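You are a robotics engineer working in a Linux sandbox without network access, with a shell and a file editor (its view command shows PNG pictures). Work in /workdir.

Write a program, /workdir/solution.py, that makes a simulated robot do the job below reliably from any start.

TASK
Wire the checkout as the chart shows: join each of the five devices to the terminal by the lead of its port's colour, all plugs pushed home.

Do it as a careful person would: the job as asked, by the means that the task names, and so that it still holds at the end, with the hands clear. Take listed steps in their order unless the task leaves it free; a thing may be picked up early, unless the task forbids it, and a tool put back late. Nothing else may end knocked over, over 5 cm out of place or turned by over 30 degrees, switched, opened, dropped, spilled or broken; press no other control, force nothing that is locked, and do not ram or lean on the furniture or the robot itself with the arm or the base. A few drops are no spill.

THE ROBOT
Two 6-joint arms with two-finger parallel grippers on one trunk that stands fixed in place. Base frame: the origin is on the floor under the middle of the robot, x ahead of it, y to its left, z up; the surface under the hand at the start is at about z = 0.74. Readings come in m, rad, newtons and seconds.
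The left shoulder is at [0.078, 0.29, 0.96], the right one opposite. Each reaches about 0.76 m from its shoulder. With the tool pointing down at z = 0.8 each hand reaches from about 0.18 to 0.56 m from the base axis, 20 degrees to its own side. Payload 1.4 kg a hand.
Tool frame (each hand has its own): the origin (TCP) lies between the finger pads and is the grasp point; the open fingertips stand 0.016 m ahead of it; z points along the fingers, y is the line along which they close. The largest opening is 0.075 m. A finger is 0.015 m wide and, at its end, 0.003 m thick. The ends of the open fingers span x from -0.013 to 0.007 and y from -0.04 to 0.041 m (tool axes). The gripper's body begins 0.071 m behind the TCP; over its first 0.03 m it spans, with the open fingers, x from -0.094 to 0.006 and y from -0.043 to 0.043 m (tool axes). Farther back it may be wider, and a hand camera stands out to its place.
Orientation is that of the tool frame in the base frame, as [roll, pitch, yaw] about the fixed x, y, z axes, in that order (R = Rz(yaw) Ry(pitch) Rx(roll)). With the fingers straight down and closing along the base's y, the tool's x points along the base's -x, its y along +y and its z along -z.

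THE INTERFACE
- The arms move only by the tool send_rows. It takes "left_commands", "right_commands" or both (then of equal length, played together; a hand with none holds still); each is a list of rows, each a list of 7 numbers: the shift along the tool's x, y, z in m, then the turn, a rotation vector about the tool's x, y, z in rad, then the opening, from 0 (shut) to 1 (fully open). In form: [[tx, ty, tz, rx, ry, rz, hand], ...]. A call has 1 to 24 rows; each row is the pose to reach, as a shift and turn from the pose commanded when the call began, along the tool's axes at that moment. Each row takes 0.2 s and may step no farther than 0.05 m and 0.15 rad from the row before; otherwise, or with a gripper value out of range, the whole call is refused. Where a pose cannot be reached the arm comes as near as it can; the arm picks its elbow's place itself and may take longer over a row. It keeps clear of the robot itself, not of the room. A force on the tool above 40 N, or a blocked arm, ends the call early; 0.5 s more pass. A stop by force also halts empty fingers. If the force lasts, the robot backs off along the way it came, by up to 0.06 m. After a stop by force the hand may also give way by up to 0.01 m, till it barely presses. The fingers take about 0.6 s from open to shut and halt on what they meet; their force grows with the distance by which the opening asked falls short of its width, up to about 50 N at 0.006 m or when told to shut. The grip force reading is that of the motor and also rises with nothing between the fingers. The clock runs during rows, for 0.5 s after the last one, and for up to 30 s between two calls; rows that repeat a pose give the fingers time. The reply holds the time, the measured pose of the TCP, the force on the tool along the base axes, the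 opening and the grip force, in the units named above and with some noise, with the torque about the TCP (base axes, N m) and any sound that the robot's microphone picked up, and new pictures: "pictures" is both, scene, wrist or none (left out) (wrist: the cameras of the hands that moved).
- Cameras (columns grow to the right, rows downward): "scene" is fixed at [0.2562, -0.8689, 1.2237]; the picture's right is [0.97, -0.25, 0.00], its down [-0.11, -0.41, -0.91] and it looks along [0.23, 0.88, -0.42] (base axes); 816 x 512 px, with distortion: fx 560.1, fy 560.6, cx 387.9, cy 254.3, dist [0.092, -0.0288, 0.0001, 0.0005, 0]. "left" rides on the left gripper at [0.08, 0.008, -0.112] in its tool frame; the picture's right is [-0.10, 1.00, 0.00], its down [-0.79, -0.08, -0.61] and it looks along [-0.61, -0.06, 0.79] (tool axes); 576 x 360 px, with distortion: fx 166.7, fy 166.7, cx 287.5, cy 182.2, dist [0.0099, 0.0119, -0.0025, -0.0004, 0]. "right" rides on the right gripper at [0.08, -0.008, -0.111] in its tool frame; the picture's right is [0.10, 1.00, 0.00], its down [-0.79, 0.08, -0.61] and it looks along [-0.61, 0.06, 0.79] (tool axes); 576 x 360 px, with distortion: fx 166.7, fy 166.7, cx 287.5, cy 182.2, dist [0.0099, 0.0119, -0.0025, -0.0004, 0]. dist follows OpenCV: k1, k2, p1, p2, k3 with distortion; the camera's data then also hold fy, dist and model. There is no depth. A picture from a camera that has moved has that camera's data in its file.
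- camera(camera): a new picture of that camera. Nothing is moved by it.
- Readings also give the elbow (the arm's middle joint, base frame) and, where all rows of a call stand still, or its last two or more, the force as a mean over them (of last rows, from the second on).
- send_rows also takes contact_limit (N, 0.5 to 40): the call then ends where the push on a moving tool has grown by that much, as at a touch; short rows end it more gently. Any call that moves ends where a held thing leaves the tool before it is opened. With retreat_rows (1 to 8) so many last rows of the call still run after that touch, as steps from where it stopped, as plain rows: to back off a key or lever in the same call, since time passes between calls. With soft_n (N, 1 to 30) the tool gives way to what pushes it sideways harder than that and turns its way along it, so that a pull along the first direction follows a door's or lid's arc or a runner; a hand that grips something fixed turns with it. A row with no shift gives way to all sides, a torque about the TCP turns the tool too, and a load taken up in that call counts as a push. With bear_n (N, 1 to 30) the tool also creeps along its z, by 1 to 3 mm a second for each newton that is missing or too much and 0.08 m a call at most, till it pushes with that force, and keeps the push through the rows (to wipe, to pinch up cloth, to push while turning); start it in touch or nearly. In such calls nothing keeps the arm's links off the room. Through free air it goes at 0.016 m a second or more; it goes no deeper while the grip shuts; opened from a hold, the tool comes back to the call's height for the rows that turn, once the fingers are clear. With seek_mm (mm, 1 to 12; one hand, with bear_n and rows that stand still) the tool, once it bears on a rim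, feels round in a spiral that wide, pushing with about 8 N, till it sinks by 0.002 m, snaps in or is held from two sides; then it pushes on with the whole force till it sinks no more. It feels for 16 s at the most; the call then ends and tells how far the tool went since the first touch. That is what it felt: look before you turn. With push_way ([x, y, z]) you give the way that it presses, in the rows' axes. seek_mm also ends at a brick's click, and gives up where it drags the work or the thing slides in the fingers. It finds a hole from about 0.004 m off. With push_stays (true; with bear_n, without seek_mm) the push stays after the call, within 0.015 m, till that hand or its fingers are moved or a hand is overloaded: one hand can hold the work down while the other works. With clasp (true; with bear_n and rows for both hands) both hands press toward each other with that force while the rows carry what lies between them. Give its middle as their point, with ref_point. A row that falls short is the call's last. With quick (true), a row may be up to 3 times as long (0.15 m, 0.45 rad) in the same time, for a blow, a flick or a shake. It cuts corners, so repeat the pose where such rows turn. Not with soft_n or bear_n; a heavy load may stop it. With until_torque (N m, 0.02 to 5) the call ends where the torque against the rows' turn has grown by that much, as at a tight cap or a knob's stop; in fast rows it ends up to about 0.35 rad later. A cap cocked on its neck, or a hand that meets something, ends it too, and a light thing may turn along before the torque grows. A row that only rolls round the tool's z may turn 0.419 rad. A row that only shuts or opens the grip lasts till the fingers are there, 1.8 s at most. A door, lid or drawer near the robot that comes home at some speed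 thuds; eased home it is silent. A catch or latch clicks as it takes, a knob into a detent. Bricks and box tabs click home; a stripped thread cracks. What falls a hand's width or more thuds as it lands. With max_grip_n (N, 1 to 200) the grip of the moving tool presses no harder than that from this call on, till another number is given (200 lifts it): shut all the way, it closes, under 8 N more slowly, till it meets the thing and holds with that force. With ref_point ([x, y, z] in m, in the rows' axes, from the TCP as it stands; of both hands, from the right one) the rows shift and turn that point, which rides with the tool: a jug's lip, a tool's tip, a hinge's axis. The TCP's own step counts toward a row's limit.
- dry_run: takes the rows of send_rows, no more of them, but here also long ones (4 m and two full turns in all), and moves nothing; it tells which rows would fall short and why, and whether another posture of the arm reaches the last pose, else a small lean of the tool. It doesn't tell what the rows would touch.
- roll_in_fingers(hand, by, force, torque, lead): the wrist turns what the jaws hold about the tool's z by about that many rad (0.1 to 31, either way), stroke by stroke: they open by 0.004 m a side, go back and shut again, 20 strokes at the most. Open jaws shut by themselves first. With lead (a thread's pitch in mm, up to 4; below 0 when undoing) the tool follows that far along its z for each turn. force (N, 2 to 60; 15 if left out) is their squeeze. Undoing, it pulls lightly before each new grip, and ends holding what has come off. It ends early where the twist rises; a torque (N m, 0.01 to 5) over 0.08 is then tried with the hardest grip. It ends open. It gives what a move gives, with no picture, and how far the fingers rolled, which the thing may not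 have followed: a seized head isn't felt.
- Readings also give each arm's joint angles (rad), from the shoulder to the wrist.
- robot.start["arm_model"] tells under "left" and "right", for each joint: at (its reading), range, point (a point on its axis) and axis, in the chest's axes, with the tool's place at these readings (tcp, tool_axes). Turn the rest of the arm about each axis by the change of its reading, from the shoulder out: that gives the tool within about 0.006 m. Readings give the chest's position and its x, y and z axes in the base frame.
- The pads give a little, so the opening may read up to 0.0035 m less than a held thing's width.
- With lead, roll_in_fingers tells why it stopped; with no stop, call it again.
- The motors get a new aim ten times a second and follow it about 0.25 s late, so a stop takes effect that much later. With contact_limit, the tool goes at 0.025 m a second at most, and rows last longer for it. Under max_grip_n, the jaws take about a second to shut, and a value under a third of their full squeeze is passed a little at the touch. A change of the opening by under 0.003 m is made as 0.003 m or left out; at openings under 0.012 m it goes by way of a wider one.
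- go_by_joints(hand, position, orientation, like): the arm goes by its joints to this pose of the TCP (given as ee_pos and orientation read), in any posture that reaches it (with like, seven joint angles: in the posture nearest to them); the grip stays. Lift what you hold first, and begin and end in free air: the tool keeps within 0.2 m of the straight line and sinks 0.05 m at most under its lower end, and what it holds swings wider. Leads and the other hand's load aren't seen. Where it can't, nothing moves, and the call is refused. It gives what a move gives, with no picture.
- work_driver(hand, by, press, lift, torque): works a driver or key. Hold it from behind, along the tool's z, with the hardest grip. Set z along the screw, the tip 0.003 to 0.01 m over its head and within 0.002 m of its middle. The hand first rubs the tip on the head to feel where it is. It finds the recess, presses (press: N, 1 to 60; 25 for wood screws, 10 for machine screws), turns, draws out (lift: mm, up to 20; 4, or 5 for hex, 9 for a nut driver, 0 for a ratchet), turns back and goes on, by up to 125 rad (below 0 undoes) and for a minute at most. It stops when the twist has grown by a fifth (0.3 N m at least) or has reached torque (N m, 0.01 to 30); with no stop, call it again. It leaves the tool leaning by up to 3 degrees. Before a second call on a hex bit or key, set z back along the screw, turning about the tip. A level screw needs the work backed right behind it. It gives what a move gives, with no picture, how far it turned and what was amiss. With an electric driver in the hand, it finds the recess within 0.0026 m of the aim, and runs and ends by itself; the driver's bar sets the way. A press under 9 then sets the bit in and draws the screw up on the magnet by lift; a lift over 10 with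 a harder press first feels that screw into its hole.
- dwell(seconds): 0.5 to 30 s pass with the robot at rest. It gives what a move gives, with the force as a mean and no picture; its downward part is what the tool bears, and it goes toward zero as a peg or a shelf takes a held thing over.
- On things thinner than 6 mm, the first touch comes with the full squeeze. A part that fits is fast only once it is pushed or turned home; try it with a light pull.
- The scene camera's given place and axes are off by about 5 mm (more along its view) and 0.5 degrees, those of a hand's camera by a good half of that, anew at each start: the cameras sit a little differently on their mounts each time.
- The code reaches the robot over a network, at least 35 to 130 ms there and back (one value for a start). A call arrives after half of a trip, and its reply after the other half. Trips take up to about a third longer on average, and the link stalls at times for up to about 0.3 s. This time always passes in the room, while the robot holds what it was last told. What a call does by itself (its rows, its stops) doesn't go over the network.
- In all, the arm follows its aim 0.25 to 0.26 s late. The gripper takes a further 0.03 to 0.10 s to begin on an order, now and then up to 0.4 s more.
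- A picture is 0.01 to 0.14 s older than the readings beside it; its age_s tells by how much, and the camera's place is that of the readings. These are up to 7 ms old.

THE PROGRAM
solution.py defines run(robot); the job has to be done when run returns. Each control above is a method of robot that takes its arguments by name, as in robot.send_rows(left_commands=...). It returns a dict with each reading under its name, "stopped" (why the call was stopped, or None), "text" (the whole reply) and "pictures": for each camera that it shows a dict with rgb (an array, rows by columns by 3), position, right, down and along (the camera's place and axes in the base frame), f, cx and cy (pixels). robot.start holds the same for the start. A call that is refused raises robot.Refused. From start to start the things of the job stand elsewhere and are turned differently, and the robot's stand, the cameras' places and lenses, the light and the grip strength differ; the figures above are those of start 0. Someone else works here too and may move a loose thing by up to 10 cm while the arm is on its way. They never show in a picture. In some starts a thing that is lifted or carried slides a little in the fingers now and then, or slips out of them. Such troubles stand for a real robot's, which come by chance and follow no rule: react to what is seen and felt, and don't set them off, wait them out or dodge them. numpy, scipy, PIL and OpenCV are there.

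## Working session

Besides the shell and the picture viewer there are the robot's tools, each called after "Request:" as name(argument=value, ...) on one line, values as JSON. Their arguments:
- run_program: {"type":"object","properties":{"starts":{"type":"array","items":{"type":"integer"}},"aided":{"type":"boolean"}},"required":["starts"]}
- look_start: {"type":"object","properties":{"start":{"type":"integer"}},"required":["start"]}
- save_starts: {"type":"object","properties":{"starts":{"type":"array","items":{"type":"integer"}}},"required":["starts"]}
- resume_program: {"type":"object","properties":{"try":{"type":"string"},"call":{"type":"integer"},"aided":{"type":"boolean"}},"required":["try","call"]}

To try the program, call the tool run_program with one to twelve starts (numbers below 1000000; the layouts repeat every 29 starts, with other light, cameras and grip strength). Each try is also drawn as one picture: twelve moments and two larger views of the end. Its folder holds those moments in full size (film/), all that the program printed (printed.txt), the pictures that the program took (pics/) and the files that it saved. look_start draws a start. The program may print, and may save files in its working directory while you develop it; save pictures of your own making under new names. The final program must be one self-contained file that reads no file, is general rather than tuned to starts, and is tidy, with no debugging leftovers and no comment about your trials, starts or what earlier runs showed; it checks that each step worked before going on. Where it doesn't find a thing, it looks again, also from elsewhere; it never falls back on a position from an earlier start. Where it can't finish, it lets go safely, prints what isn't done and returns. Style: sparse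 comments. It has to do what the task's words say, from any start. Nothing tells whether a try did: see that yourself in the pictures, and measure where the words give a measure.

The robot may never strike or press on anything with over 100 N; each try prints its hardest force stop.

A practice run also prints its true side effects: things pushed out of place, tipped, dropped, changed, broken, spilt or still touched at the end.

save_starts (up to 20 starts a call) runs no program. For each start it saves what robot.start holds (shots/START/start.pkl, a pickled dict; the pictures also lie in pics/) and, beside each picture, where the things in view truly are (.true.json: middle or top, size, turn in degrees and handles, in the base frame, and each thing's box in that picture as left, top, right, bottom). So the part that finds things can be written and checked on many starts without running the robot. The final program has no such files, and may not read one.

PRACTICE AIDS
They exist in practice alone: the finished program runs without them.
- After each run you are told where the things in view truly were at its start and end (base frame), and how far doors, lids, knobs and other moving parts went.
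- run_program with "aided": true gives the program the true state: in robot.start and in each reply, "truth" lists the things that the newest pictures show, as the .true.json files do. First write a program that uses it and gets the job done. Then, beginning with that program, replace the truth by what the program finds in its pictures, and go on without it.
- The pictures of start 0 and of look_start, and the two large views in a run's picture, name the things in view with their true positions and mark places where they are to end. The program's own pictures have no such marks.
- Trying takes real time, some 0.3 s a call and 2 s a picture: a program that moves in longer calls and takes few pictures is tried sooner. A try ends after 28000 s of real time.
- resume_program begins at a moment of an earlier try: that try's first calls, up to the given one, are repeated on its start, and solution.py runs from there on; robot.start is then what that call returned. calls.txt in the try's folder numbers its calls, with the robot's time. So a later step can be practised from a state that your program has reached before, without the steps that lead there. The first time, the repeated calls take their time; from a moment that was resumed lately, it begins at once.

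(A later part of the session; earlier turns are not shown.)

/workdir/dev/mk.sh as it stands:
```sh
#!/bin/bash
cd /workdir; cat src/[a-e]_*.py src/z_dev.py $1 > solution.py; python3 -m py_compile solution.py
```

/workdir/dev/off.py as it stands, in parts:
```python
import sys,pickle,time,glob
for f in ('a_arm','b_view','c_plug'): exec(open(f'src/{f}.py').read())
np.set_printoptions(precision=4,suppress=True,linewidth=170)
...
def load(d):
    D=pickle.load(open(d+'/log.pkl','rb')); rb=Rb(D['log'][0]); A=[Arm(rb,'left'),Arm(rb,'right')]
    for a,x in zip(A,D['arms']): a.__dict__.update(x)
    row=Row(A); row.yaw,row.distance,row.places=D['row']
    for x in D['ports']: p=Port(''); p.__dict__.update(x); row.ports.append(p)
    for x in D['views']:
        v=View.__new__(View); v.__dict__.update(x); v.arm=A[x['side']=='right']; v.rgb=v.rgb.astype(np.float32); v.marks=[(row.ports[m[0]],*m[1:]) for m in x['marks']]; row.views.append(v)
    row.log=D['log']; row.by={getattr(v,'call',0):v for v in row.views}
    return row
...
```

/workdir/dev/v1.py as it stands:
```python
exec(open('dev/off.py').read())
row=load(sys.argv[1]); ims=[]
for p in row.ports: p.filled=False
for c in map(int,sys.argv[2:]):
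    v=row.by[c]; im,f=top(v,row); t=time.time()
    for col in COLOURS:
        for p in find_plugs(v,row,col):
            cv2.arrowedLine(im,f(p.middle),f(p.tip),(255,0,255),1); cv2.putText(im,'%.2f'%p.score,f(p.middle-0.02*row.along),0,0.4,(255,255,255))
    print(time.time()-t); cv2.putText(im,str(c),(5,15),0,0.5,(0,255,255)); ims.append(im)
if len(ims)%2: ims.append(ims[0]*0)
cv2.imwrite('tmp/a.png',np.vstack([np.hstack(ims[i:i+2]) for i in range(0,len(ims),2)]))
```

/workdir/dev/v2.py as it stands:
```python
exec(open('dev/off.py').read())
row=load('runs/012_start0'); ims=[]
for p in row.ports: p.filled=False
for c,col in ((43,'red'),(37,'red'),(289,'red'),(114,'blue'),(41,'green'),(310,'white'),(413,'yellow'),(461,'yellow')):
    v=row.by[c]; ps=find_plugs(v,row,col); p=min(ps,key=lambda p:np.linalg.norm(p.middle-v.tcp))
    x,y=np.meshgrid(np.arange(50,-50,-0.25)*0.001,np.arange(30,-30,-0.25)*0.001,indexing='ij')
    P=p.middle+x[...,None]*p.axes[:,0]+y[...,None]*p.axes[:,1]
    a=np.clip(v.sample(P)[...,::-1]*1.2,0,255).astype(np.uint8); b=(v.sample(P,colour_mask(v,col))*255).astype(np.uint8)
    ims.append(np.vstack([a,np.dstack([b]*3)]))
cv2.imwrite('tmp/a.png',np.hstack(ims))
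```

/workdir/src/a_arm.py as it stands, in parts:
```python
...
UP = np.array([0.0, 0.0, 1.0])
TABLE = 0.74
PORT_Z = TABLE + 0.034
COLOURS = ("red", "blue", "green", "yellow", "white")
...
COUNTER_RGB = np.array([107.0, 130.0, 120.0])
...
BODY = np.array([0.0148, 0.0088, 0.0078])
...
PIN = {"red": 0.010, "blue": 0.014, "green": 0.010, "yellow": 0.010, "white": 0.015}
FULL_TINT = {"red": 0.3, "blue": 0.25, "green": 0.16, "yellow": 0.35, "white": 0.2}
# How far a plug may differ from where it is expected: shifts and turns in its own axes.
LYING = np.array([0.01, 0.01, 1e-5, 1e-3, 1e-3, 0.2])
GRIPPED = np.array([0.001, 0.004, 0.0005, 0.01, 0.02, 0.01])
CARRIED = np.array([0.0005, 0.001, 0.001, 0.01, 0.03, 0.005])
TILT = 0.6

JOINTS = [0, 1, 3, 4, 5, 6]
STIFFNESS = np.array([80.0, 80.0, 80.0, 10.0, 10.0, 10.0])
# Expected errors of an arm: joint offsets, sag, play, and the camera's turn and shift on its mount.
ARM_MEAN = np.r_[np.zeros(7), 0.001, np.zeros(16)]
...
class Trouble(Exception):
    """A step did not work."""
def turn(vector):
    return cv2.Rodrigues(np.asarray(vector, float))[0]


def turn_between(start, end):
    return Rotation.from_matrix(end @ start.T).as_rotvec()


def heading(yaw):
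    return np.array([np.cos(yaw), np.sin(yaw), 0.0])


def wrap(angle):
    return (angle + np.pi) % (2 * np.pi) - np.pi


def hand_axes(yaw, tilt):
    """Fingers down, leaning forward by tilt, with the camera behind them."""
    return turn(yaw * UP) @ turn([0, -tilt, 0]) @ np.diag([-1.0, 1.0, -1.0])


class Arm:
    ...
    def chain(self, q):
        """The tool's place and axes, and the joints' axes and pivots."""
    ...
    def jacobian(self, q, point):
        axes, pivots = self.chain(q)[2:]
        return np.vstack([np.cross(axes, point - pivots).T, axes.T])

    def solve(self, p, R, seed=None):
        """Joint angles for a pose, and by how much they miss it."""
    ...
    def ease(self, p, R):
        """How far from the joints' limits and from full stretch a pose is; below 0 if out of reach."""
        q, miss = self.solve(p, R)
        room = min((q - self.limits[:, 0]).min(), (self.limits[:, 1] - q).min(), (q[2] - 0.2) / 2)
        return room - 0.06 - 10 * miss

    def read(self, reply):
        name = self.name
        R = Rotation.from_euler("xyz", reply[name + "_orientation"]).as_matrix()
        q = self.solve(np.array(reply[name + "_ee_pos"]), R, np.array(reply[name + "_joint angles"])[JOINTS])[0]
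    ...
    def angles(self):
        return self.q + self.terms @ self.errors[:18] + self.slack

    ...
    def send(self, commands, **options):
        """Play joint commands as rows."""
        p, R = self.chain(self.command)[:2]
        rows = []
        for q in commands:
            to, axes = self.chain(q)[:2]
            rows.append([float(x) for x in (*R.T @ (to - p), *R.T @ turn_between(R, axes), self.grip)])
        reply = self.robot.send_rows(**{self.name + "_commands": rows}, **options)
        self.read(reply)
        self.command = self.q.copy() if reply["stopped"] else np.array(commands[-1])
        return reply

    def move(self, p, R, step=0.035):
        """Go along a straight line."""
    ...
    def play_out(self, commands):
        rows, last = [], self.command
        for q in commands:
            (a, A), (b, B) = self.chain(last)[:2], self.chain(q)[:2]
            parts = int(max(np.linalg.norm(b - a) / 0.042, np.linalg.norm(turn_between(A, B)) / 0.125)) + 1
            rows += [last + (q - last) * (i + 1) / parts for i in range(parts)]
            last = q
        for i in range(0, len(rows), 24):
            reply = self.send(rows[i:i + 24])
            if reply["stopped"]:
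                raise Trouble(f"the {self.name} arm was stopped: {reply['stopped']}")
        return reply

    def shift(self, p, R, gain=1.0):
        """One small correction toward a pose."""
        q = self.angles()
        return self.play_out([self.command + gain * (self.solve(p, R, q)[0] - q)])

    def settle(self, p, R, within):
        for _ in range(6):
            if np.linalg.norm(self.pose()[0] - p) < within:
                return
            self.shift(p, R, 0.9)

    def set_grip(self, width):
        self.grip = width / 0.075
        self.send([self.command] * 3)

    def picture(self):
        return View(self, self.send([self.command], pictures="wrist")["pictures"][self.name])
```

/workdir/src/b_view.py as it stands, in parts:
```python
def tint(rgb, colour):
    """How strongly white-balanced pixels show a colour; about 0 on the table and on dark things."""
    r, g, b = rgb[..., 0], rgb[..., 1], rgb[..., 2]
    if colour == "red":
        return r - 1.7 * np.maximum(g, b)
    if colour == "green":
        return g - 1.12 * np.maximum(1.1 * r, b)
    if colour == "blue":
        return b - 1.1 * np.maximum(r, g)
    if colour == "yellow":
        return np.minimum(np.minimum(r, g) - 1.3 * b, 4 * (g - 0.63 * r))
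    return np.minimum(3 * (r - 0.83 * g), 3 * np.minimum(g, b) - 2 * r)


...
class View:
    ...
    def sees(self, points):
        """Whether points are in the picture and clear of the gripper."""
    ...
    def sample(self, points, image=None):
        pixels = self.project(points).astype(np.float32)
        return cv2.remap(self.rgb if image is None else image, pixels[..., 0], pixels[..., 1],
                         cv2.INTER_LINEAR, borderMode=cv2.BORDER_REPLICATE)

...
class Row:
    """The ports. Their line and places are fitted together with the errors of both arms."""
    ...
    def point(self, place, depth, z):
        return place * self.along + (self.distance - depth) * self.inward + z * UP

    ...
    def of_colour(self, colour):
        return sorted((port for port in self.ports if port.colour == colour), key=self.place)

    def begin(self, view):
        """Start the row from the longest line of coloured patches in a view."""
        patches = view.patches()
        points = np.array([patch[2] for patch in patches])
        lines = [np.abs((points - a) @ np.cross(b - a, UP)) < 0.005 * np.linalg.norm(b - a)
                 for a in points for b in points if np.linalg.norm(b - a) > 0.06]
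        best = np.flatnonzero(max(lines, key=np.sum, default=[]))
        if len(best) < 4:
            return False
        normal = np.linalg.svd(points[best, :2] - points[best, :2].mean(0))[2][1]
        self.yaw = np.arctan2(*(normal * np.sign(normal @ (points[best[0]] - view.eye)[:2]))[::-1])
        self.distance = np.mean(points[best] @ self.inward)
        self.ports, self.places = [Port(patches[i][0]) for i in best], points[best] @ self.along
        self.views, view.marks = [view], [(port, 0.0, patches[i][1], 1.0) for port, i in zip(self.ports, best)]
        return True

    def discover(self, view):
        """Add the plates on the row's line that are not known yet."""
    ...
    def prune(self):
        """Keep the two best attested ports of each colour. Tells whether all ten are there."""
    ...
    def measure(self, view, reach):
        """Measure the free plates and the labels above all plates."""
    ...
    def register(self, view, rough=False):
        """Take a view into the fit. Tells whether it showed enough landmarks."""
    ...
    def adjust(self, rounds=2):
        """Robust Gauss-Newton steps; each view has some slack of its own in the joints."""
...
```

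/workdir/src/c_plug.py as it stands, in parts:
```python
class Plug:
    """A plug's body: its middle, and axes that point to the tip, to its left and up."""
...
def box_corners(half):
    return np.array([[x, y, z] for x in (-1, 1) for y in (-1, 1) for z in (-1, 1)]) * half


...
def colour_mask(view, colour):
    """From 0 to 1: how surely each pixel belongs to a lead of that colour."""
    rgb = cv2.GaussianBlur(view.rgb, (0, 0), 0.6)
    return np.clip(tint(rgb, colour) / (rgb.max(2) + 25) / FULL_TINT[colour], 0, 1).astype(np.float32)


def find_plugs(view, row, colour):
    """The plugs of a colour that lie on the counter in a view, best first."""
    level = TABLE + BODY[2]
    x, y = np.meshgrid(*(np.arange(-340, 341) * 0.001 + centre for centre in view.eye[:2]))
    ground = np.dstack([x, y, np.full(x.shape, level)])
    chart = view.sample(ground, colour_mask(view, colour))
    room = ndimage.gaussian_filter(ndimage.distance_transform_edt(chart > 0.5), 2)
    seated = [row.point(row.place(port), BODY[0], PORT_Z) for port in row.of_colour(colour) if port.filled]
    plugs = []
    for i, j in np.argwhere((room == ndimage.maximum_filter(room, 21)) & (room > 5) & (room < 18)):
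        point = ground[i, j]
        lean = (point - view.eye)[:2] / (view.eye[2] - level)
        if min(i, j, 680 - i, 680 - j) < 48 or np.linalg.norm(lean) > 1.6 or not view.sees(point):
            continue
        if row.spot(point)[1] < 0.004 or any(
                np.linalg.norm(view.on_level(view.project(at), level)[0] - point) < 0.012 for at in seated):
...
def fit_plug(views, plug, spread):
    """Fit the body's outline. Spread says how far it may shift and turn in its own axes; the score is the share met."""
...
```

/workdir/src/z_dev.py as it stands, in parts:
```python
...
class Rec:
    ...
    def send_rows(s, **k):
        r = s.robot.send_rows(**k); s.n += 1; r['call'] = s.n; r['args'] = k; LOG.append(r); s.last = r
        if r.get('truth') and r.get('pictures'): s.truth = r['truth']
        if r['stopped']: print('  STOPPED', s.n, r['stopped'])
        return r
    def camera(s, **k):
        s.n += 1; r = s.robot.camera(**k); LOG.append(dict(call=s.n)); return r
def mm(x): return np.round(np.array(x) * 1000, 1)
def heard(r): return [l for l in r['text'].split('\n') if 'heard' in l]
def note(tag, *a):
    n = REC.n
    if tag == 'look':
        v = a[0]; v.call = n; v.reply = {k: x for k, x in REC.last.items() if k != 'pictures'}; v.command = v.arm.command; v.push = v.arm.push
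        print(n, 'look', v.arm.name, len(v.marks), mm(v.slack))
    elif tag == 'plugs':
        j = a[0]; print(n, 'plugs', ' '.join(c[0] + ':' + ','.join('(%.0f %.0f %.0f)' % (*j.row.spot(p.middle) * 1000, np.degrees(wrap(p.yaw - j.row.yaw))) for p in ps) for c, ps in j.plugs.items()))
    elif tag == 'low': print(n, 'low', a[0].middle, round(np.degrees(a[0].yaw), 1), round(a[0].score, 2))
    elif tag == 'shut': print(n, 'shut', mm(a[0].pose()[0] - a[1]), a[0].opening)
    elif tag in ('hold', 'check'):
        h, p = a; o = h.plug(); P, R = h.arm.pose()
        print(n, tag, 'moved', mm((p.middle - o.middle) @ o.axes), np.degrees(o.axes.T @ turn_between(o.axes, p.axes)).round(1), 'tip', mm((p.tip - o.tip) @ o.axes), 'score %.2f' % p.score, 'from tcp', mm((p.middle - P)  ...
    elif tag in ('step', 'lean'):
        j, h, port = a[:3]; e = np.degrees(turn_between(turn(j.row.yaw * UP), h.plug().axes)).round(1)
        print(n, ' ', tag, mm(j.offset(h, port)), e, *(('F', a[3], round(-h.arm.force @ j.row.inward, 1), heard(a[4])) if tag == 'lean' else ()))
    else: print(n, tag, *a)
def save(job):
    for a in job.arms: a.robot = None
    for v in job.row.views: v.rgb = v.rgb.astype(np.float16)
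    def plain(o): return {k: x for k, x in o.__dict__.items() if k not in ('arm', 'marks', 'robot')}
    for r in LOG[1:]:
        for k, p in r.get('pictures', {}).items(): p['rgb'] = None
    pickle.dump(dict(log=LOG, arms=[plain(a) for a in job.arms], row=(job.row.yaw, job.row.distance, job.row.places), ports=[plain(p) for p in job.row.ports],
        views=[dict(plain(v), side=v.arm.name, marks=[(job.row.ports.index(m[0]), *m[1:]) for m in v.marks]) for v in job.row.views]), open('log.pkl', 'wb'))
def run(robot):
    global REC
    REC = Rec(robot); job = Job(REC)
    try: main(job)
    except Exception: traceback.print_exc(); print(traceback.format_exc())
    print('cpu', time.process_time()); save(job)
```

Request:
run_program(starts=[25], aided=true)

```text
start 25: the program ran to its end; ended at 12 s after 8 calls; force stops 0; side effects: none; picture: runs/016_start25/film.png
truly, at the start (base frame, m): blue lead middle [0.376, 0.143, 0.743]; blue plug middle [0.414, 0.196, 0.748], turned -91.0 degrees; blue plug middle [0.412, 0.088, 0.748], turned -91.0 degrees; red lead middle [0.337, -0.015, 0.743]; red plug middle [0.357, 0.041, 0.748], turned -78.0 degrees; red plug middle [0.379, -0.064, 0.748], turned -78.0 degrees; green lead middle [0.268, 0.184, 0.743]; green plug middle [0.315, 0.227, 0.748], turned -105.0 degrees; green plug middle [0.287, 0.123, 0.748], turned -105.0 degrees; yellow lead middle [0.368, -0.368, 0.743]; yellow plug middle [0.373, -0.304, 0.748], turned -62.0 degrees; yellow plug middle [0.424, -0.399, 0.748], turned -62.0 degrees; white lead middle [0.294, -0.128, 0.743]; white plug middle [0.293, -0.064, 0.748], turned -55.0 degrees; white plug middle [0.355, -0.152, 0.748], turned -55.0 degrees
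truly, at the end (base frame, m): blue lead middle [0.376, 0.143, 0.743]; blue plug middle [0.414, 0.196, 0.748], turned -91.0 degrees; blue plug middle [0.412, 0.088, 0.748], turned -91.0 degrees; red lead middle [0.337, -0.015, 0.743]; red plug middle [0.357, 0.041, 0.748], turned -78.0 degrees; red plug middle [0.379, -0.064, 0.748], turned -78.0 degrees; green lead middle [0.268, 0.184, 0.743]; green plug middle [0.315, 0.227, 0.748], turned -105.0 degrees; green plug middle [0.287, 0.123, 0.748], turned -105.0 degrees; yellow lead middle [0.368, -0.368, 0.743]; yellow plug middle [0.373, -0.304, 0.748], turned -62.0 degrees; yellow plug middle [0.424, -0.399, 0.748], turned -62.0 degrees; white lead middle [0.294, -0.128, 0.743]; white plug middle [0.293, -0.064, 0.748], turned -55.0 degrees; white plug middle [0.355, -0.152, 0.748], turned -55.0 degrees; orange t-shirt middle [0.411, -0.558, 0.766], its own corners (two of the hem, then the upper outer ends) [[0.418, -0.54, 0.741], [0.36, -0.574, 0.741], [0.324, -0.596, 0.745], [0.484, -0.492, 0.741]], the middle of its top edge [0.296, -0.558, 0.741], 24% lying open
a meas [0.3655 0.0986 0.8077] cmd [0.3609 0.0992 0.8025] ['t: 3.7'] None
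b meas [0.3197 0.0998 0.7915] cmd [0.2472 0.1018 0.7782] ['t: 4.7'] None
c meas [0.3193 0.1001 0.7915] cmd [0.2472 0.1018 0.7782] ['t: 5.4'] None
d meas [0.4273 0.1012 0.8157] cmd [0.3572 0.1018 0.7982] ['t: 6.6'] None
e meas [0.5685 0.1888 0.9811] cmd [0.4971 0.1906 0.9597] ['t: 8.7'] None
f meas [0.6349 0.187  0.9712] cmd [0.4971 0.1906 0.9597] ['t: 9.7'] None
g meas [0.3213 0.1899 0.975 ] cmd [0.4971 0.1906 0.9597] ['t: 12.0'] None
cpu 0.289113264
```

```bash
cd /workdir && cp -r src src_old && python3 - <<'E'
import re
s=open('src/a_arm.py').read()
s=s.replace('''        q, miss = self.solve(p, R)
        room = min((q - self.limits[:, 0]).min(), (self.limits[:, 1] - q).min(), (q[2] - 0.2) / 2)
        return room - 0.06 - 10 * miss
''','''        q, miss = self.solve(p, R)
        q = q - self.errors[:6]
        p, R = self.chain(q)[:2]
        over_trunk = np.linalg.norm(np.maximum((p + R @ self.mount[0])[::2] - TRUNK_EDGE, 0))
        return min((q - self.limits[:, 0]).min() - 0.06, (self.limits[:, 1] - q).min() - 0.06,
                   (q[2] - 0.32) / 2, 20 * (over_trunk - 0.033)) - 10 * miss
''')
s=s.replace('''"""How far from the joints' limits and from full stretch a pose is; below 0 if out of reach."""''','''"""How far a pose is from the joints' limits, full stretch and the trunk; below 0 if out of reach."""''')
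s=s.replace('''JOINTS = [0, 1, 3, 4, 5, 6]
''','''JOINTS = [0, 1, 3, 4, 5, 6]
TRUNK_EDGE = np.array([0.16, 0.84])
''')
s=s.replace('''        self.command = self.q.copy() if reply["stopped"] else np.array(commands[-1])
        return reply
''','''        self.command = np.array(commands[-1])
        if reply["stopped"]:
            self.command, self.push = self.q.copy(), np.zeros(6)
        return reply
''')
s=s.replace('''                raise Trouble(f"the {self.name} arm was stopped: {reply['stopped']}")
        return reply
''','''                raise Trouble(f"the {self.name} arm was stopped: {reply['stopped']}")
        if np.linalg.norm(self.chain(self.command)[0] - self.chain(self.q)[0]) > 0.035:
            self.command = self.q.copy()
            raise Trouble(f"the {self.name} arm fell short")
''')
s=s.replace('''        return self.play_out([self.command + gain''','''        self.play_out([self.command + gain''')
s=s.replace('''FULL_TINT = {"red": 0.3,''','''FULL_TINT = {"red": 0.5,''')
open('src/a_arm.py','w').write(s)
s=open('src/b_view.py').read()
s=s.replace("return r - 1.7 * np.maximum(g, b)","return np.minimum(r - 1.1 * g, r - 2.4 * g + 1.3 * b)")
open('src/b_view.py','w').write(s)
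E
python3 dev/v2.py; cp tmp/a.png tmp/b.png; python3 dev/v1.py runs/012_start0 35 37 41 289 458 555 >/dev/null; python3 - <<'E'
import cv2,numpy as np
a=cv2.imread('/workdir/tmp/a.png'); b=cv2.imread('/workdir/tmp/b.png')[400:]
cv2.imwrite('/workdir/tmp/a.png',cv2.resize(np.vstack([a,b[:,:a.shape[1]]]),None,fx=.7,fy=.7,interpolation=cv2.INTER_AREA))
E
```

```text
(no output)
```

View /workdir/tmp/a.png

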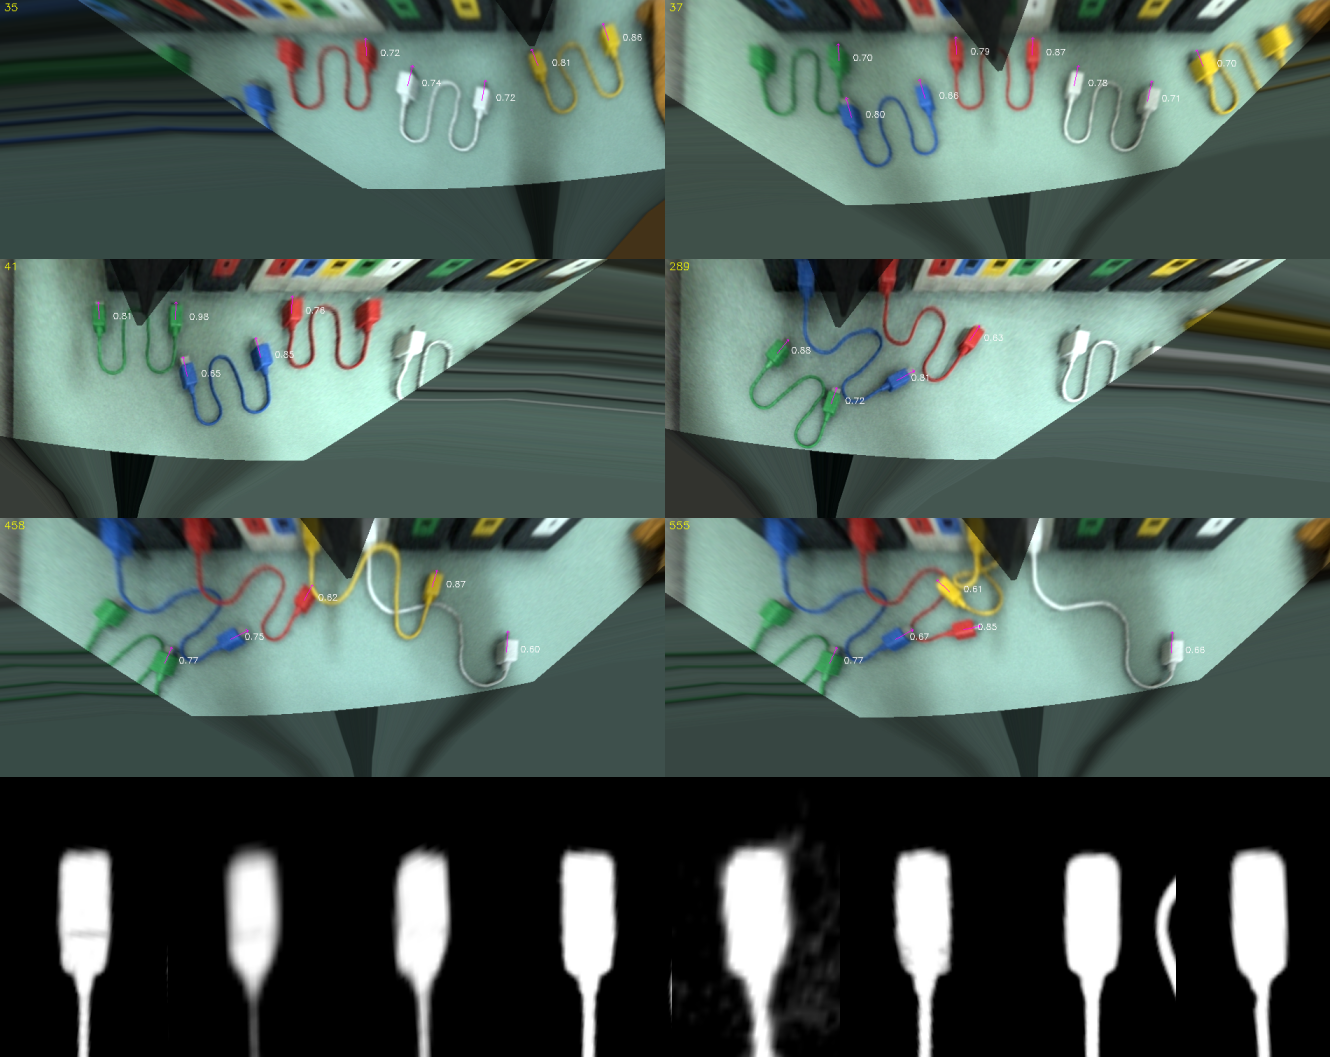

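```bash
cd /workdir && cat >> src/c_plug.py <<'E'
def refit_plug(view, plug, tight):
    """Fit a plug that is probably where it is expected, but may have tipped or slid."""
    close = fit_plug([view], plug, tight)
    shifts = [(0, 0)] + [(x, z) for x in (-0.005, 0.005) for z in (-0.003, 0.003)] * (close.score < 0.5)
    far = max((fit_plug([view], Plug(plug.colour, plug.middle + plug.axes @ [x, 0, z], plug.axes), ASKEW)
               for x, z in shifts), key=lambda fitted: fitted.score)
    tipped = np.linalg.norm(turn_between(close.axes, far.axes)) > 0.06
    return far if far.score > close.score + 0.1 - 0.1 * tipped else close


class Counter:
    """What was last seen in front of the row: the loose plugs, and a map of the leads and the free room."""

    def __init__(self, row):
        self.row = row
        self.plugs = {colour: [] for colour in COLOURS}
        places = np.arange(row.places.min() - 0.25, row.places.max() + 0.25, CELL)
        self.spots = np.dstack(np.meshgrid(places, np.arange(0, 0.33, CELL)))
        self.owner = np.full(self.spots.shape[:2], "", object)

    def missing(self, colour):
        return len(self.row.free(colour)) - len(self.plugs[colour])

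    def update(self, view):
        reach = 1.3 * (view.eye[2] - TABLE)
        points = self.row.point(self.spots[..., :1], self.spots[..., 1:], TABLE + 0.003)
        seen = view.sees(points) & (np.linalg.norm((points - view.eye)[..., :2], axis=-1) < reach)
        rgb = view.sample(points, cv2.GaussianBlur(view.rgb, (0, 0), 1.0)) / COUNTER_RGB
        bare = (rgb.mean(-1) > 0.45) & (rgb[..., 1] > 0.87 * rgb.max(-1)) & (rgb.min(-1) > 0.85 * rgb.max(-1))
        self.owner[seen] = np.where(bare, "free", "other")[seen]
        for colour in COLOURS:
            self.owner[seen & (view.sample(points, colour_mask(view, colour)) > 0.4)] = colour
            found = find_plugs(view, self.row, colour)
            old = [plug for plug in self.plugs[colour]
                   if all(np.linalg.norm(plug.middle - new.middle) > 0.02 for new in found)
                   and (np.linalg.norm((plug.middle - view.eye)[:2]) > 0.75 * reach
                        or not view.sees(plug.middle + 1.5 * box_corners(BODY)).all())]
            self.plugs[colour] = (found + old)[:len(self.row.free(colour))]

    def room(self, colour):
        """For each cell, how far it is from anything but bare counter and the lead of that colour."""
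        own = ndimage.binary_dilation(self.owner == colour, iterations=2)
        return CELL * ndimage.distance_transform_edt(own | (self.owner == "free"))

    def cover(self, colour, spots):
        """Below 1 where the lead of that colour will lie once it is wired."""
        first, last = map(self.row.place, self.row.of_colour(colour))
        size = [(last - first) / 2 + 0.045, 0.18 - 0.2 * (last - first)]
        return np.linalg.norm((spots - [(first + last) / 2, 0]) / size, 3, axis=-1)


E
python3 - <<'E'
s=open('src/a_arm.py').read()
s=s.replace('''TILT = 0.6
''','''ASKEW = np.array([0.004, 0.003, 0.003, 0.02, 0.2, 0.02])
CELL = 0.004

TILT = 0.6
OPEN = 0.032
# Offsets from a port's middle, along the row and up, for one try after another.
AIMS = 0.0013 * np.array([(0, 0), (0, -1), (0, 1), (1, 0), (-1, 0), (0, -2), (0, 2)])
''')
open('src/a_arm.py','w').write(s)
s=open('src/b_view.py').read()
s=s.replace('''    def begin(self, view):''','''    def free(self, colour):
        return [port for port in self.of_colour(colour) if not port.filled]

    def seat(self, port):
        """The plug as it sits in a port when it is home."""
        return Plug(port.colour, self.middle(port) - BODY[0] * self.inward, turn(self.yaw * UP))

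    def begin(self, view):''')
open('src/b_view.py','w').write(s)
s=open('src/c_plug.py').read()
s=s.replace("seated = [row.point(row.place(port), BODY[0], PORT_Z) for port","seated = [row.seat(port).middle for port")
open('src/c_plug.py','w').write(s)
E
cat > src/d_job.py <<'E'
class Grip:
    """A way to take a plug by its sides: the arm, the fingers' tilt, and whether the hand faces the cable."""

    def __init__(self, arm, tilt, flip=0.0):
        self.arm, self.tilt, self.flip = arm, tilt, flip
        self.inserts = tilt >= TILT and not flip

    def pose(self, middle, yaw, lift=0.0):
        R = hand_axes(yaw + self.flip, self.tilt)
        return middle - 0.016 * R[:, 2] + (lift - 0.003) * UP, R


class Hold:
    """A plug in a hand, kept in the frame of that hand's camera."""

    def __init__(self, view, plug):
        self.arm, self.colour, self.width = view.arm, plug.colour, view.opening
        self.take(view, plug)

    def take(self, view, plug):
        self.middle, self.axes = (plug.middle - view.eye) @ view.R, view.R.T @ plug.axes

    def plug(self):
        eye, R = self.arm.camera(self.arm.angles())
        return Plug(self.colour, eye + R @ self.middle, R @ self.axes)

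    def pose_for(self, middle, yaw):
        """The hand's pose that holds the plug level at a point."""
        plug = self.plug()
        p, R = self.arm.pose()
        swing = turn(yaw * UP) @ plug.axes.T
        return middle + swing @ (p - plug.middle), swing @ R


class Hands:
    """Looking, taking, carrying and plugging in."""

    def __init__(self, robot):
        self.arms = [Arm(robot, "left"), Arm(robot, "right")]
        self.row = Row(self.arms)
        self.active = None

    def travel(self, arm, p, R, height=0.85):
        """Move an empty hand over the leads to a pose, with the other one out of the way."""
        if arm is not self.active:
            self.stow(self.arms[arm is self.arms[0]])
            self.active = arm
        start, axes = arm.pose()
        swing = np.linalg.norm(turn_between(axes, R))
        if np.linalg.norm((p - start)[:2]) > 0.015 or swing > 0.3:
            if start[2] < height - 0.01:
                arm.move(np.r_[start[:2], height], axes)
            if swing > 2:
                between = np.r_[(start + p)[:2] / 2, max(height, start[2])]
                arm.move(between, hand_axes(np.arctan2(*(between - arm.shoulder)[1::-1]), 0.2))
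            if p[2] < height - 0.01:
                arm.move(np.r_[p[:2], height], R)
        arm.move(p, R)

    def stow(self, arm):
        start, axes = arm.pose()
        rest = np.array([0.33, 0.36 * arm.side, 0.97])
        if np.linalg.norm(start - rest) > 0.03:
            if start[2] < 0.86:
                arm.move(np.r_[start[:2], 0.88], axes)
            arm.move(rest, hand_axes(0.0, 0.35))

    def look(self, arm, rough=False):
        view = arm.picture()
        view.loose = 3.0 if arm.push.any() else 1.0
        view.good = self.row.register(view, rough)
        note("look", view)  #D
        return view

    def best_arm(self, p, R):
        return max(self.arms, key=lambda arm: min(arm.ease(p, R), 0.15) + 0.01 * (arm is self.active))

    def reachable(self, arm, place, depth, z, yaw, tilt):
        """The pose in front of the row, or the nearest one along the row that the arm can take."""
        R = hand_axes(self.row.yaw + yaw, tilt)
        for shift in sorted(np.arange(-0.3, 0.31, 0.03), key=abs):
            p = self.row.point(place + shift, depth, z)
            if arm.ease(p, R) > 0.05:
                return p, R
        return None

    def look_down(self, place, depth, z=0.88):
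        """A picture of the counter round a spot, from as nearly above it as an arm can get."""
        row = self.row
        for tilt, back in ((0.0, 0.0), (0.0, -0.05), (0.25, 0.0), (0.25, 0.06)):
            p, R = row.point(place, depth + back - 0.01, z), hand_axes(row.yaw, tilt)
            arm = self.best_arm(p, R)
            if arm.ease(p, R) > 0.03:
                break
        pose = self.reachable(arm, place, depth + back - 0.01, z, 0.0, tilt)
        if not pose:
            raise Trouble("a part of the counter is out of sight")
        arm.grip = 0.0
        self.travel(arm, *pose)
        return self.look(arm)

    def find_row(self):
        for radius, z in ((0.32, 0.88), (0.37, 0.87), (0.29, 0.84)):
            for arm, yaw in zip(self.arms * 2, (0.0, 0.0, 0.75, -0.75)):
                arm.grip = 0.0
                p = (radius + 0.07 * abs(yaw)) * heading(yaw + 0.2 * arm.side * (yaw == 0)) + z * UP
                self.travel(arm, p, hand_axes(yaw, 0.5))
                view = arm.picture()
                if self.row.begin(view):
                    return view
        raise Trouble("the ports were not found")

    def survey(self):
        """Find the ten ports, and let both arms learn their errors from them."""
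        row = self.row
        first = self.find_row()
        place = row.spot(first.tcp)[0]
        stands = [(0.0, 0.17, 0.85, 0.0, 0.55), (0.05, 0.14, 0.83, 0.3, 0.6), (0.12, 0.12, 0.86, -0.3, 0.4)]
        for arm in sorted(self.arms, key=lambda arm: arm is not first.arm):
            arm.grip = 0.0
            for shift, depth, z, yaw, tilt in stands:
                pose = self.reachable(arm, place + shift * arm.side, depth, z, yaw * arm.side, tilt)
                if pose:
                    self.travel(arm, *pose, height=z)
                    view = self.look(arm, rough=True)
                    if view.good:
                        row.discover(view)
        for lap in range(4):
            places = np.linspace(row.places.min() - 0.03, row.places.max() + 0.03, 5 + lap % 2)
            for i, place in enumerate(places if self.active.side < 0 else places[::-1]):
                yaw, tilt = 0.25 * (-1) ** (i + lap), 0.5 + 0.12 * (i % 2)
                arm = self.best_arm(row.point(place, 0.09, 0.82), hand_axes(row.yaw + yaw, tilt))
                pose = self.reachable(arm, place, 0.09, 0.82, yaw, tilt)
                if pose:
                    self.travel(arm, *pose, height=0.82)
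                    row.discover(self.look(arm, rough=True))
            for view in row.views:
                row.discover(view)
                row.measure(view, 0.004)
            complete = row.prune()
            row.adjust(3)
            if complete:
                return
        raise Trouble("not all ports were found")

    def fits(self, grip, middle, yaw, margin=0.0):
        """Whether a grip can be taken on a plug at that place, clear of the devices and the plugs in them."""
        row, arm = self.row, grip.arm
        p, R = grip.pose(middle, yaw)
        fingers = np.array([[x, y * side, z] for side in (-1, 1) for x, y, z in FINGER])
        parts = p + np.vstack([fingers, arm.mount[0] + box_corners(0.018)]) @ R.T
        place, depth = row.spot(parts).T
        beside = (place < row.places.min() - 0.07) | (place > row.places.max() + 0.08)
        if np.any((depth < 0.001) & (parts[:, 2] < DEVICE_TOP) & ~beside):
            return False
        for port in row.ports:
            if port.filled and np.any((np.abs(place - row.place(port)) < 0.011) & (depth < 0.04) & (parts[:, 2] < 0.79)):
                return False
        return min(arm.ease(p + lift * UP, R) for lift in (0.0, 0.06)) > margin

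    def grips(self, middle, yaw, margin=0.0):
        """The ways to take a plug at that place, those with which it can be plugged in first."""
        arms = sorted(self.arms, key=lambda arm: -arm.ease(*Grip(arm, TILT).pose(middle, yaw)))
        ways = (Grip(arm, tilt, flip) for flip in (0.0, np.pi) for tilt in (TILT, 0.72, 0.3, 0.0) for arm in arms)
        return (grip for grip in ways if self.fits(grip, middle, yaw, margin))

    def serves(self, grip, port):
        pose = grip.pose(self.row.seat(port).middle, self.row.yaw)
        return grip.inserts and grip.arm.ease(*pose) > 0

    def hover(self, grip, plug):
        """Look at a loose plug from close above it. Gives the plug as it lies now."""
        arm = grip.arm
        arm.grip = OPEN / 0.075
        p, R = grip.pose(plug.middle, plug.yaw, 0.07)
        self.travel(arm, p, R, height=p[2] if arm.pose()[0][2] < 0.84 else 0.85)
        near = [new for new in find_plugs(self.look(arm), self.row, plug.colour)
                if np.linalg.norm(new.middle - plug.middle) < 0.025]
        if not near:
            raise Trouble(f"the {plug.colour} plug is not where it was seen")
        return near[0]

    def grasp(self, grip, plug, lift=0.0):
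        arm, colour = grip.arm, plug.colour
        p, R = grip.pose(plug.middle, plug.yaw, 0.024)
        arm.move(p, R)
        arm.settle(p, R, 0.003)
        view = self.look(arm)
        plug = fit_plug([view], plug, LYING * [0.2, 0.5, 1, 1, 1, 0.3])
        note("low", plug)  #D
        if plug.score < 0.4:
            raise Trouble(f"the {colour} plug is not where it was seen")
        if crowded(view, plug):
            lift = 0.004
        p, R = grip.pose(plug.middle, plug.yaw, lift)
        arm.move(p + 0.005 * UP, R, 0.01)
        arm.shift(p, R)
        if np.linalg.norm(arm.pose()[0] - p) > 0.002:
            arm.shift(p, R, 0.8)
        arm.set_grip(0.0)
        view = self.look(arm)
        note("shut", arm, p, lift)  #D
        if not 0.0162 < arm.opening < 0.0188:
            raise Trouble(f"the {colour} plug was not gripped squarely")
        across = view.tool[:, 1]
        middle = plug.middle + across * ((view.tcp - plug.middle) @ across)
        plug = Plug(colour, middle, turn((np.arctan2(-across[0], across[1]) - grip.flip) * UP))
        hold = Hold(view, plug)
        note("hold", hold, refit_plug(view, plug, GRIPPED))  #D
        hold.take(view, refit_plug(view, plug, GRIPPED))
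        return hold

    def check(self, hold):
        """Measure the held plug anew: it may have slid in the fingers."""
        view = self.look(hold.arm)
        plug = refit_plug(view, hold.plug(), CARRIED)
        note("check", hold, plug)  #D
        if abs(view.opening - hold.width) > 0.002 or plug.score < 0.35:
            raise Trouble(f"the {hold.colour} plug slipped in the fingers")
        hold.take(view, plug)

    def carry(self, hold, grip, place, depth, yaw):
        """Bring the held plug over the others to above a spot. A loose lead is towed well out from the ports."""
        row, plug = self.row, hold.plug()
        start, now = row.spot(plug.middle)
        stops = [(start, max(now, 0.045), plug.yaw)]
        if len(row.free(hold.colour)) == 2 and abs(place - start) > 0.15:
            for lane in np.arange(0.18, 0.1, -0.02):
                lanes = [(start + (place - start) * share, lane, yaw) for share in (0.2, 0.9)]
                if all(self.fits(grip, row.point(s, d, CARRY_Z), yaw) for s, d, _ in lanes):
                    stops += lanes
                    break
        for s, d, angle in stops + [(place, depth, yaw)]:
            hold.arm.move(*hold.pose_for(row.point(s, d, CARRY_Z), angle), 0.02)

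    def lay(self, hold, grip, place, depth, yaw):
        self.carry(hold, grip, place, depth, yaw)
        for gap in (0.008, 0.001):
            hold.arm.move(*hold.pose_for(self.row.point(place, depth, TABLE + BODY[2] + gap), yaw), 0.012)

    def insert(self, hold, grip, port):
        row = self.row
        for attempt, aim in enumerate(AIMS):
            self.carry(hold, grip, row.place(port), 0.03 + BODY[0] + PIN[port.colour], row.yaw)
            self.check(hold)
            self.approach(hold, port, aim)
            if self.press(hold, port, aim, 21 + 4 * (attempt > 0)):
                return
            hold.arm.move(*self.toward(hold, port, np.r_[-0.02, aim]), 0.01)
        raise Trouble(f"the {hold.colour} plug did not go in")

    def offset(self, hold, port):
        """The plug's tip from the port's middle: inward, along the row and up."""
        return (hold.plug().tip - self.row.middle(port)) @ turn(self.row.yaw * UP)

    def toward(self, hold, port, offset):
        seat = self.row.seat(port)
        return hold.pose_for(seat.middle + seat.axes @ (offset - [PIN[port.colour], 0, 0]), seat.yaw)

    def approach(self, hold, port, aim):
        """Come up to the port in small forward steps, which keep the joints' friction on one side."""
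        arm = hold.arm
        arm.move(*self.toward(hold, port, np.r_[-0.028, aim + [0, 0.001]]), 0.015)
        for gap in (0.022, 0.016, 0.011, 0.007):
            arm.shift(*self.toward(hold, port, np.r_[-gap, aim]), 0.8)
            note("step", self, hold, port)  #D
        self.look(arm)
        note("step", self, hold, port)  #D
        for _ in range(8):
            offset = self.offset(hold, port)
            if np.abs(offset[1:] - aim).max() < 0.0005 and offset[0] > -0.003:
                break
            arm.shift(*self.toward(hold, port, np.r_[min(offset[0] + 0.002, -0.002), aim]), 0.7)
            note("step", self, hold, port)  #D

    def lean(self, hold, port, aim, ahead, force):
        """Move the tip on by a step, and add the joint lag that makes a force along the plug."""
        arm = hold.arm
        q = arm.angles()
        offset = np.r_[self.offset(hold, port)[0] + ahead / 0.6, aim + [0, FLEX * force]]
        target = arm.solve(*self.toward(hold, port, offset), q)[0]
        push = arm.jacobian(q, hold.plug().tip)[:3].T @ self.row.inward * force / STIFFNESS
        command, arm.push = arm.command + 0.6 * (target - q) + push - arm.push, push
        reply = arm.send([command], quick=True)
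        note("lean", self, hold, port, force, reply)  #D
        return reply

    def press(self, hold, port, aim, hardest):
        """Feel whether the plug is in the port's mouth, then push it home. Tells whether it snapped in."""
        arm = hold.arm
        force, last, snapped = 0.0, -1.0, False
        for _ in range(14):
            depth = self.offset(hold, port)[0]
            free = depth < -0.001 or depth < 0.001 and depth - last > 0.0004
            force, last = force + 1.5 * (not free), depth
            if self.lean(hold, port, aim, 0.0015 * free, force)["stopped"] or force >= 6:
                break
        self.look(arm)
        note("step", self, hold, port)  #D
        if self.offset(hold, port)[0] > 0.0018:
            for force in (9, 12, 15, hardest):
                reply = self.lean(hold, port, aim, 0, force)
                snapped = "snap" in reply["text"] or "click" in reply["text"]
                if snapped or reply["stopped"]:
                    break
        push, arm.push = arm.push, np.zeros(6)
        if push.any():
            arm.play_out([arm.command - push])
        self.look(arm)
        note("step", self, hold, port)  #D
        port.filled = snapped or self.offset(hold, port)[0] > PIN[port.colour] - 0.001
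        return port.filled

    def let_go(self, arm):
        arm.set_grip(0.027)
        p, R = arm.pose()
        arm.move(p + 0.03 * UP, R, 0.01)
        arm.move(p + 0.07 * UP, R)


def crowded(view, plug):
    """Whether a cable lies where the fingers are to come down."""
    x, y = np.meshgrid(np.linspace(-0.012, 0.008, 11), np.outer([-1, 1], np.linspace(0.014, 0.02, 4)))
    points = plug.middle + np.dstack([x, y, np.full(x.shape, -0.004)]) @ plug.axes.T
    return max(view.sample(points, colour_mask(view, colour)).max() for colour in COLOURS) > 0.6


E
cat > src/e_plan.py <<'E'
class Job(Hands):
    """Decides what to take next, and where to put it."""

    def __init__(self, robot):
        super().__init__(robot)
        self.counter = None
        self.failures = dict.fromkeys(COLOURS, 0)
        self.shifted = dict.fromkeys(COLOURS, 0)

    def scan(self, place, depth):
        self.counter.update(self.look_down(place, depth))
        note("plugs", self)  #D

    def search(self, colour, near=None):
        """Look, from ever farther off, until all loose plugs of a colour are known."""
        row, counter = self.row, self.counter
        if near is None:
            cells = counter.spots[counter.owner == colour]
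            near = np.median(cells, 0) if len(cells) else np.array([row.places.mean(), 0.12])
        near = np.array([near[0], np.clip(near[1], 0.08, 0.19)])
        shifts = [(0, 0), (0.08, -0.04), (-0.08, -0.04), (0.05, 0.07), (-0.05, 0.07)]
        shifts += [(side * far, 0) for far in (0.18, 0.32, 0.46, 0.6) for side in (1, -1)]
        for i, (place, depth) in enumerate(near + shifts):
            if not counter.missing(colour) or i == 5 and counter.plugs[colour]:
                break
            if row.places.min() - 0.17 < place < row.places.max() + 0.17:
                self.scan(place, min(depth, 0.2))

    def order(self):
        """The leads still to be wired: one that is begun, then those with the shortest way."""
        row = self.row

        def rank(colour):
            ports = np.mean([row.place(port) for port in row.of_colour(colour)])
            way = [abs(np.mean([row.spot(plug.middle)[0] for plug in self.counter.plugs[colour]] or [9]) - ports)]
            return self.failures[colour] // 3, len(row.free(colour)), way[0] - 0.3 * abs(np.diff(
                [row.place(port) for port in row.of_colour(colour)])[0])

        return sorted((colour for colour in COLOURS if row.free(colour) and self.failures[colour] < 12), key=rank)

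    def handle(self, grip, plug, action):
        """Take a plug and do something with it. Tells whether it lay as it was thought to."""
        row, arm, known = self.row, grip.arm, self.counter.plugs[plug.colour]
        known.remove(plug)
        seen = self.hover(grip, plug)
        if np.linalg.norm(seen.middle - plug.middle) > 0.015 or abs(wrap(seen.yaw - plug.yaw)) > 0.3:
            known.append(seen)
            return
        known.clear()
        hold = None
        try:
            hold = self.grasp(grip, seen, 0.004 * (self.failures[plug.colour] % 2))
            action(hold)
        except Trouble:
            if hold and abs(arm.opening - hold.width) < 0.003:
                self.give_up(hold, grip)
            raise
        finally:
            place, depth = row.spot(arm.pose()[0])
            self.let_go(arm)
        self.search(plug.colour, (place + 0.07 * np.sign(row.spot(seen.middle)[0] - place), max(depth, 0.13)))

    def give_up(self, hold, grip):
        """Draw a plug back from the row and lay it down."""
        plug = hold.plug()
        if self.row.spot(plug.tip)[1] < 0.015:
            p, R = hold.arm.pose()
            hold.arm.move(p - 0.025 * self.row.inward, R, 0.01)
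        place, depth = self.row.spot(plug.middle)
        spot = self.find_spot(plug, grip, lambda spots: 0.0)
        self.lay(hold, grip, *(spot or (place, max(depth, 0.09), plug.yaw)))

    def find_spot(self, plug, grip, dislike, port=None):
        """The cheapest spot to lay a plug on with this grip; with a port, one from which it can be plugged in."""
        row, counter = self.row, self.counter
        spots, room = counter.spots[::4, ::4], counter.room(plug.colour)[::4, ::4]
        cost = np.linalg.norm(spots - row.spot(plug.middle), axis=-1) + dislike(spots)
        cost += 8 * np.maximum(0.032 - room, 0) + 3 * np.maximum(spots[..., 1] - 0.17, 0) + 9 * (spots[..., 1] < 0.07)
        for other in row.of_colour(plug.colour):
            if other.filled:
                cost += 5 * np.maximum(np.linalg.norm(spots - [row.place(other), 0], axis=-1) - 0.19, 0)
        for other in counter.plugs[plug.colour]:
            if other is not plug:
                cost += 5 * np.maximum(0.06 - np.linalg.norm(spots - row.spot(other.middle), axis=-1), 0)
        options = sorted((cost[i, j] + 0.06 * abs(angle), *spots[i, j], row.yaw + angle)
                         for i, j in np.argwhere(cost < 0.8) for angle in (0.0, 0.5, -0.5, 1.0, -1.0)
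                         if abs(wrap(row.yaw + angle - plug.yaw)) < 2)
        takers = [Grip(arm, tilt) for arm in self.arms for tilt in (TILT, 0.72)]
        takers = [taker for taker in takers if port is None or self.serves(taker, port)]
        for _, place, depth, yaw in options:
            middle = row.point(place, depth, TABLE + BODY[2])
            if self.fits(grip, middle, yaw, 0.03) and any(self.fits(taker, middle, yaw, 0.1) for taker in takers):
                return place, depth, yaw
        return None

    def shift(self, plug, dislike, port=None):
        """Lay a plug elsewhere."""
        self.shifted[plug.colour] += 1
        for grip in self.grips(plug.middle, plug.yaw):
            spot = self.find_spot(plug, grip, dislike, port)
            if spot:
                note("shift", self, plug, grip, spot)  #D
                return self.handle(grip, plug, lambda hold: self.lay(hold, grip, *spot))
        raise Trouble(f"the {plug.colour} plug cannot be moved")

    def clear_way(self, colour, order):
        """Move one plug from where this lead is going to lie. Tells whether there was one."""
        row, counter = self.row, self.counter
        blockers = [plug for other in order if other != colour and self.shifted[other] < 5
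                    for plug in counter.plugs[other] if counter.cover(colour, row.spot(plug.middle)) < 1]
        if not blockers:
            return False
        plug = max(blockers, key=lambda plug: row.spot(plug.middle)[1])
        earlier = order[1:order.index(plug.colour)]
        self.shift(plug, lambda spots: 9.0 * (counter.cover(colour, spots) < 1.17)
                   + 0.08 * np.any([counter.cover(other, spots) < 1.17 for other in earlier], 0))
        return True

    def wire(self, colour):
        """Plug in one plug of a lead, or bring it within reach of the arm that can."""
        row = self.row
        plugs = sorted(self.counter.plugs[colour], key=lambda plug: row.spot(plug.middle)[0])
        ports = row.free(colour)
        if not plugs:
            raise Trouble(f"no {colour} plug was found")
        pairs = list(zip(plugs * 2, ports))
        leftward = np.mean([row.place(port) - row.spot(plug.middle)[0] for plug, port in pairs]) > 0
        if leftward != (self.failures[colour] % 4 > 1):
            pairs.reverse()
        for plug, port in pairs:
            grips = list(self.grips(plug.middle, plug.yaw))
            for grip in grips:
                if self.serves(grip, port) and abs(wrap(plug.yaw - row.yaw)) < 2:
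                    note("wire", self, plug, grip, port)  #D
                    return self.handle(grip, plug, lambda hold: self.insert(hold, grip, port))
            if grips and self.shifted[colour] < 12:
                return self.shift(plug, lambda spots: 0.5 * np.abs(spots[..., 0] - row.place(port)), port)
        raise Trouble(f"the {colour} plug is out of reach")

    def inspect(self):
        """Look at all plugged ports from above, and push home a plug that stands out."""
        row = self.row
        ports = sorted((port for port in row.ports if port.filled), key=row.place, reverse=self.active.side > 0)
        view = None
        for port in ports:
            seat = row.seat(port)
            if view is None or abs((view.eye - seat.middle) @ row.along) > 0.06:
                view = self.look_down(row.place(port) + 0.04 * np.sign(row.place(ports[-1]) - row.place(port)), 0.02, 0.86)
            plug = max((fit_plug([view], Plug(port.colour, seat.middle - out * row.inward, seat.axes), SEATED)
                        for out in (0.0, 0.005)), key=lambda plug: plug.score)
            note("seat", self, port, plug)  #D

    def work(self):
        row = self.row
        self.survey()
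        self.counter = Counter(row)
        places = np.linspace(row.places.min() - 0.05, row.places.max() + 0.05, 5)
        for place in places if self.active.side < 0 else places[::-1]:
            self.scan(place, 0.15)
        for _ in range(70):
            order = self.order()
            if not order:
                break
            try:
                self.search(order[0])
                if not self.clear_way(order[0], order):
                    self.wire(order[0])
            except Trouble as trouble:
                note("TROUBLE", trouble)  #D
                self.failures[order[0]] += 1
        self.inspect()
        for arm in self.arms:
            self.stow(arm)


E
python3 - <<'E'
s=open('src/a_arm.py').read()
s=s.replace('''CELL = 0.004
''','''SEATED = np.array([0.004, 0.001, 0.0005, 0.01, 0.01, 0.02])
CELL = 0.004
''')
s=s.replace('''OPEN = 0.032
''','''OPEN = 0.032
FINGER = [(-0.011, 0.019, 0.016), (0.005, 0.019, 0.016), (-0.04, 0.025, -0.03), (-0.094, 0.043, -0.071)]
DEVICE_TOP = TABLE + 0.085
CARRY_Z = PORT_Z + 0.026
# Under a push the wrist gives, so the tip is lower than it reads, in m per N.
FLEX = 0.00006
''')
open('src/a_arm.py','w').write(s)
s=open('src/z_dev.py').read()
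s=s.replace("for c, ps in j.plugs.items()","for c, ps in j.counter.plugs.items()")
s=s.replace("elif tag == 'shut': print(n, 'shut', mm(a[0].pose()[0] - a[1]), a[0].opening)","""elif tag == 'shut': print(n, 'shut', mm(a[0].pose()[0] - a[1]), a[0].opening, 'lift', a[2])
    elif tag in ('shift', 'wire'):
        j, p, g, t = a; print(n, '====', tag, p.colour, mm(j.row.spot(p.middle)), round(np.degrees(wrap(p.yaw - j.row.yaw))), g.arm.name, g.tilt, round(g.flip), '->', (mm(t[:2]), round(np.degrees(t[2] - j.row.yaw))) if tag == 'shift' else mm(j.row.place(t)), 't', REC.last['t'])
    elif tag == 'seat':
        j, port, p = a; s = j.row.seat(port); print(n, 'seat', port.colour, mm(j.row.place(port)), mm((p.middle - s.middle) @ s.axes), round(p.score, 2))""")
s=s.replace("if r['stopped']: print('  STOPPED', s.n, r['stopped'])","if r['stopped']: print(s.n, '  STOPPED', r['stopped'][:70])\n        if 'heard' in r['text']: print(s.n, '  ', heard(r))")
s=s.replace("round(-h.arm.force @ j.row.inward, 1), heard(a[4]))","round(-h.arm.force @ j.row.inward, 1))")
s=s.replace("print('cpu', time.process_time()); save(job)","print('cpu', time.process_time(), 'FILLED', sum(p.filled for p in job.row.ports), job.failures); save(job)")
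s=s.replace("v.rgb = v.rgb.astype(np.float16)","v.rgb = np.clip(v.rgb * 0.7 + 0.5, 0, 255).astype(np.uint8)")
open('src/z_dev.py','w').write(s)
s=open('dev/off.py').read()
s=s.replace("v.rgb=v.rgb.astype(np.float32);","v.rgb=v.rgb.astype(np.float32)/(0.7 if v.rgb.dtype==np.uint8 else 1);")
s=s.replace("('a_arm','b_view','c_plug')","('a_arm','b_view','c_plug','d_job','e_plan')")
open('dev/off.py','w').write(s)
E
echo 'def main(job): job.work()' > dev/m.py; dev/mk.sh dev/m.py
```

```text
(no output)
```

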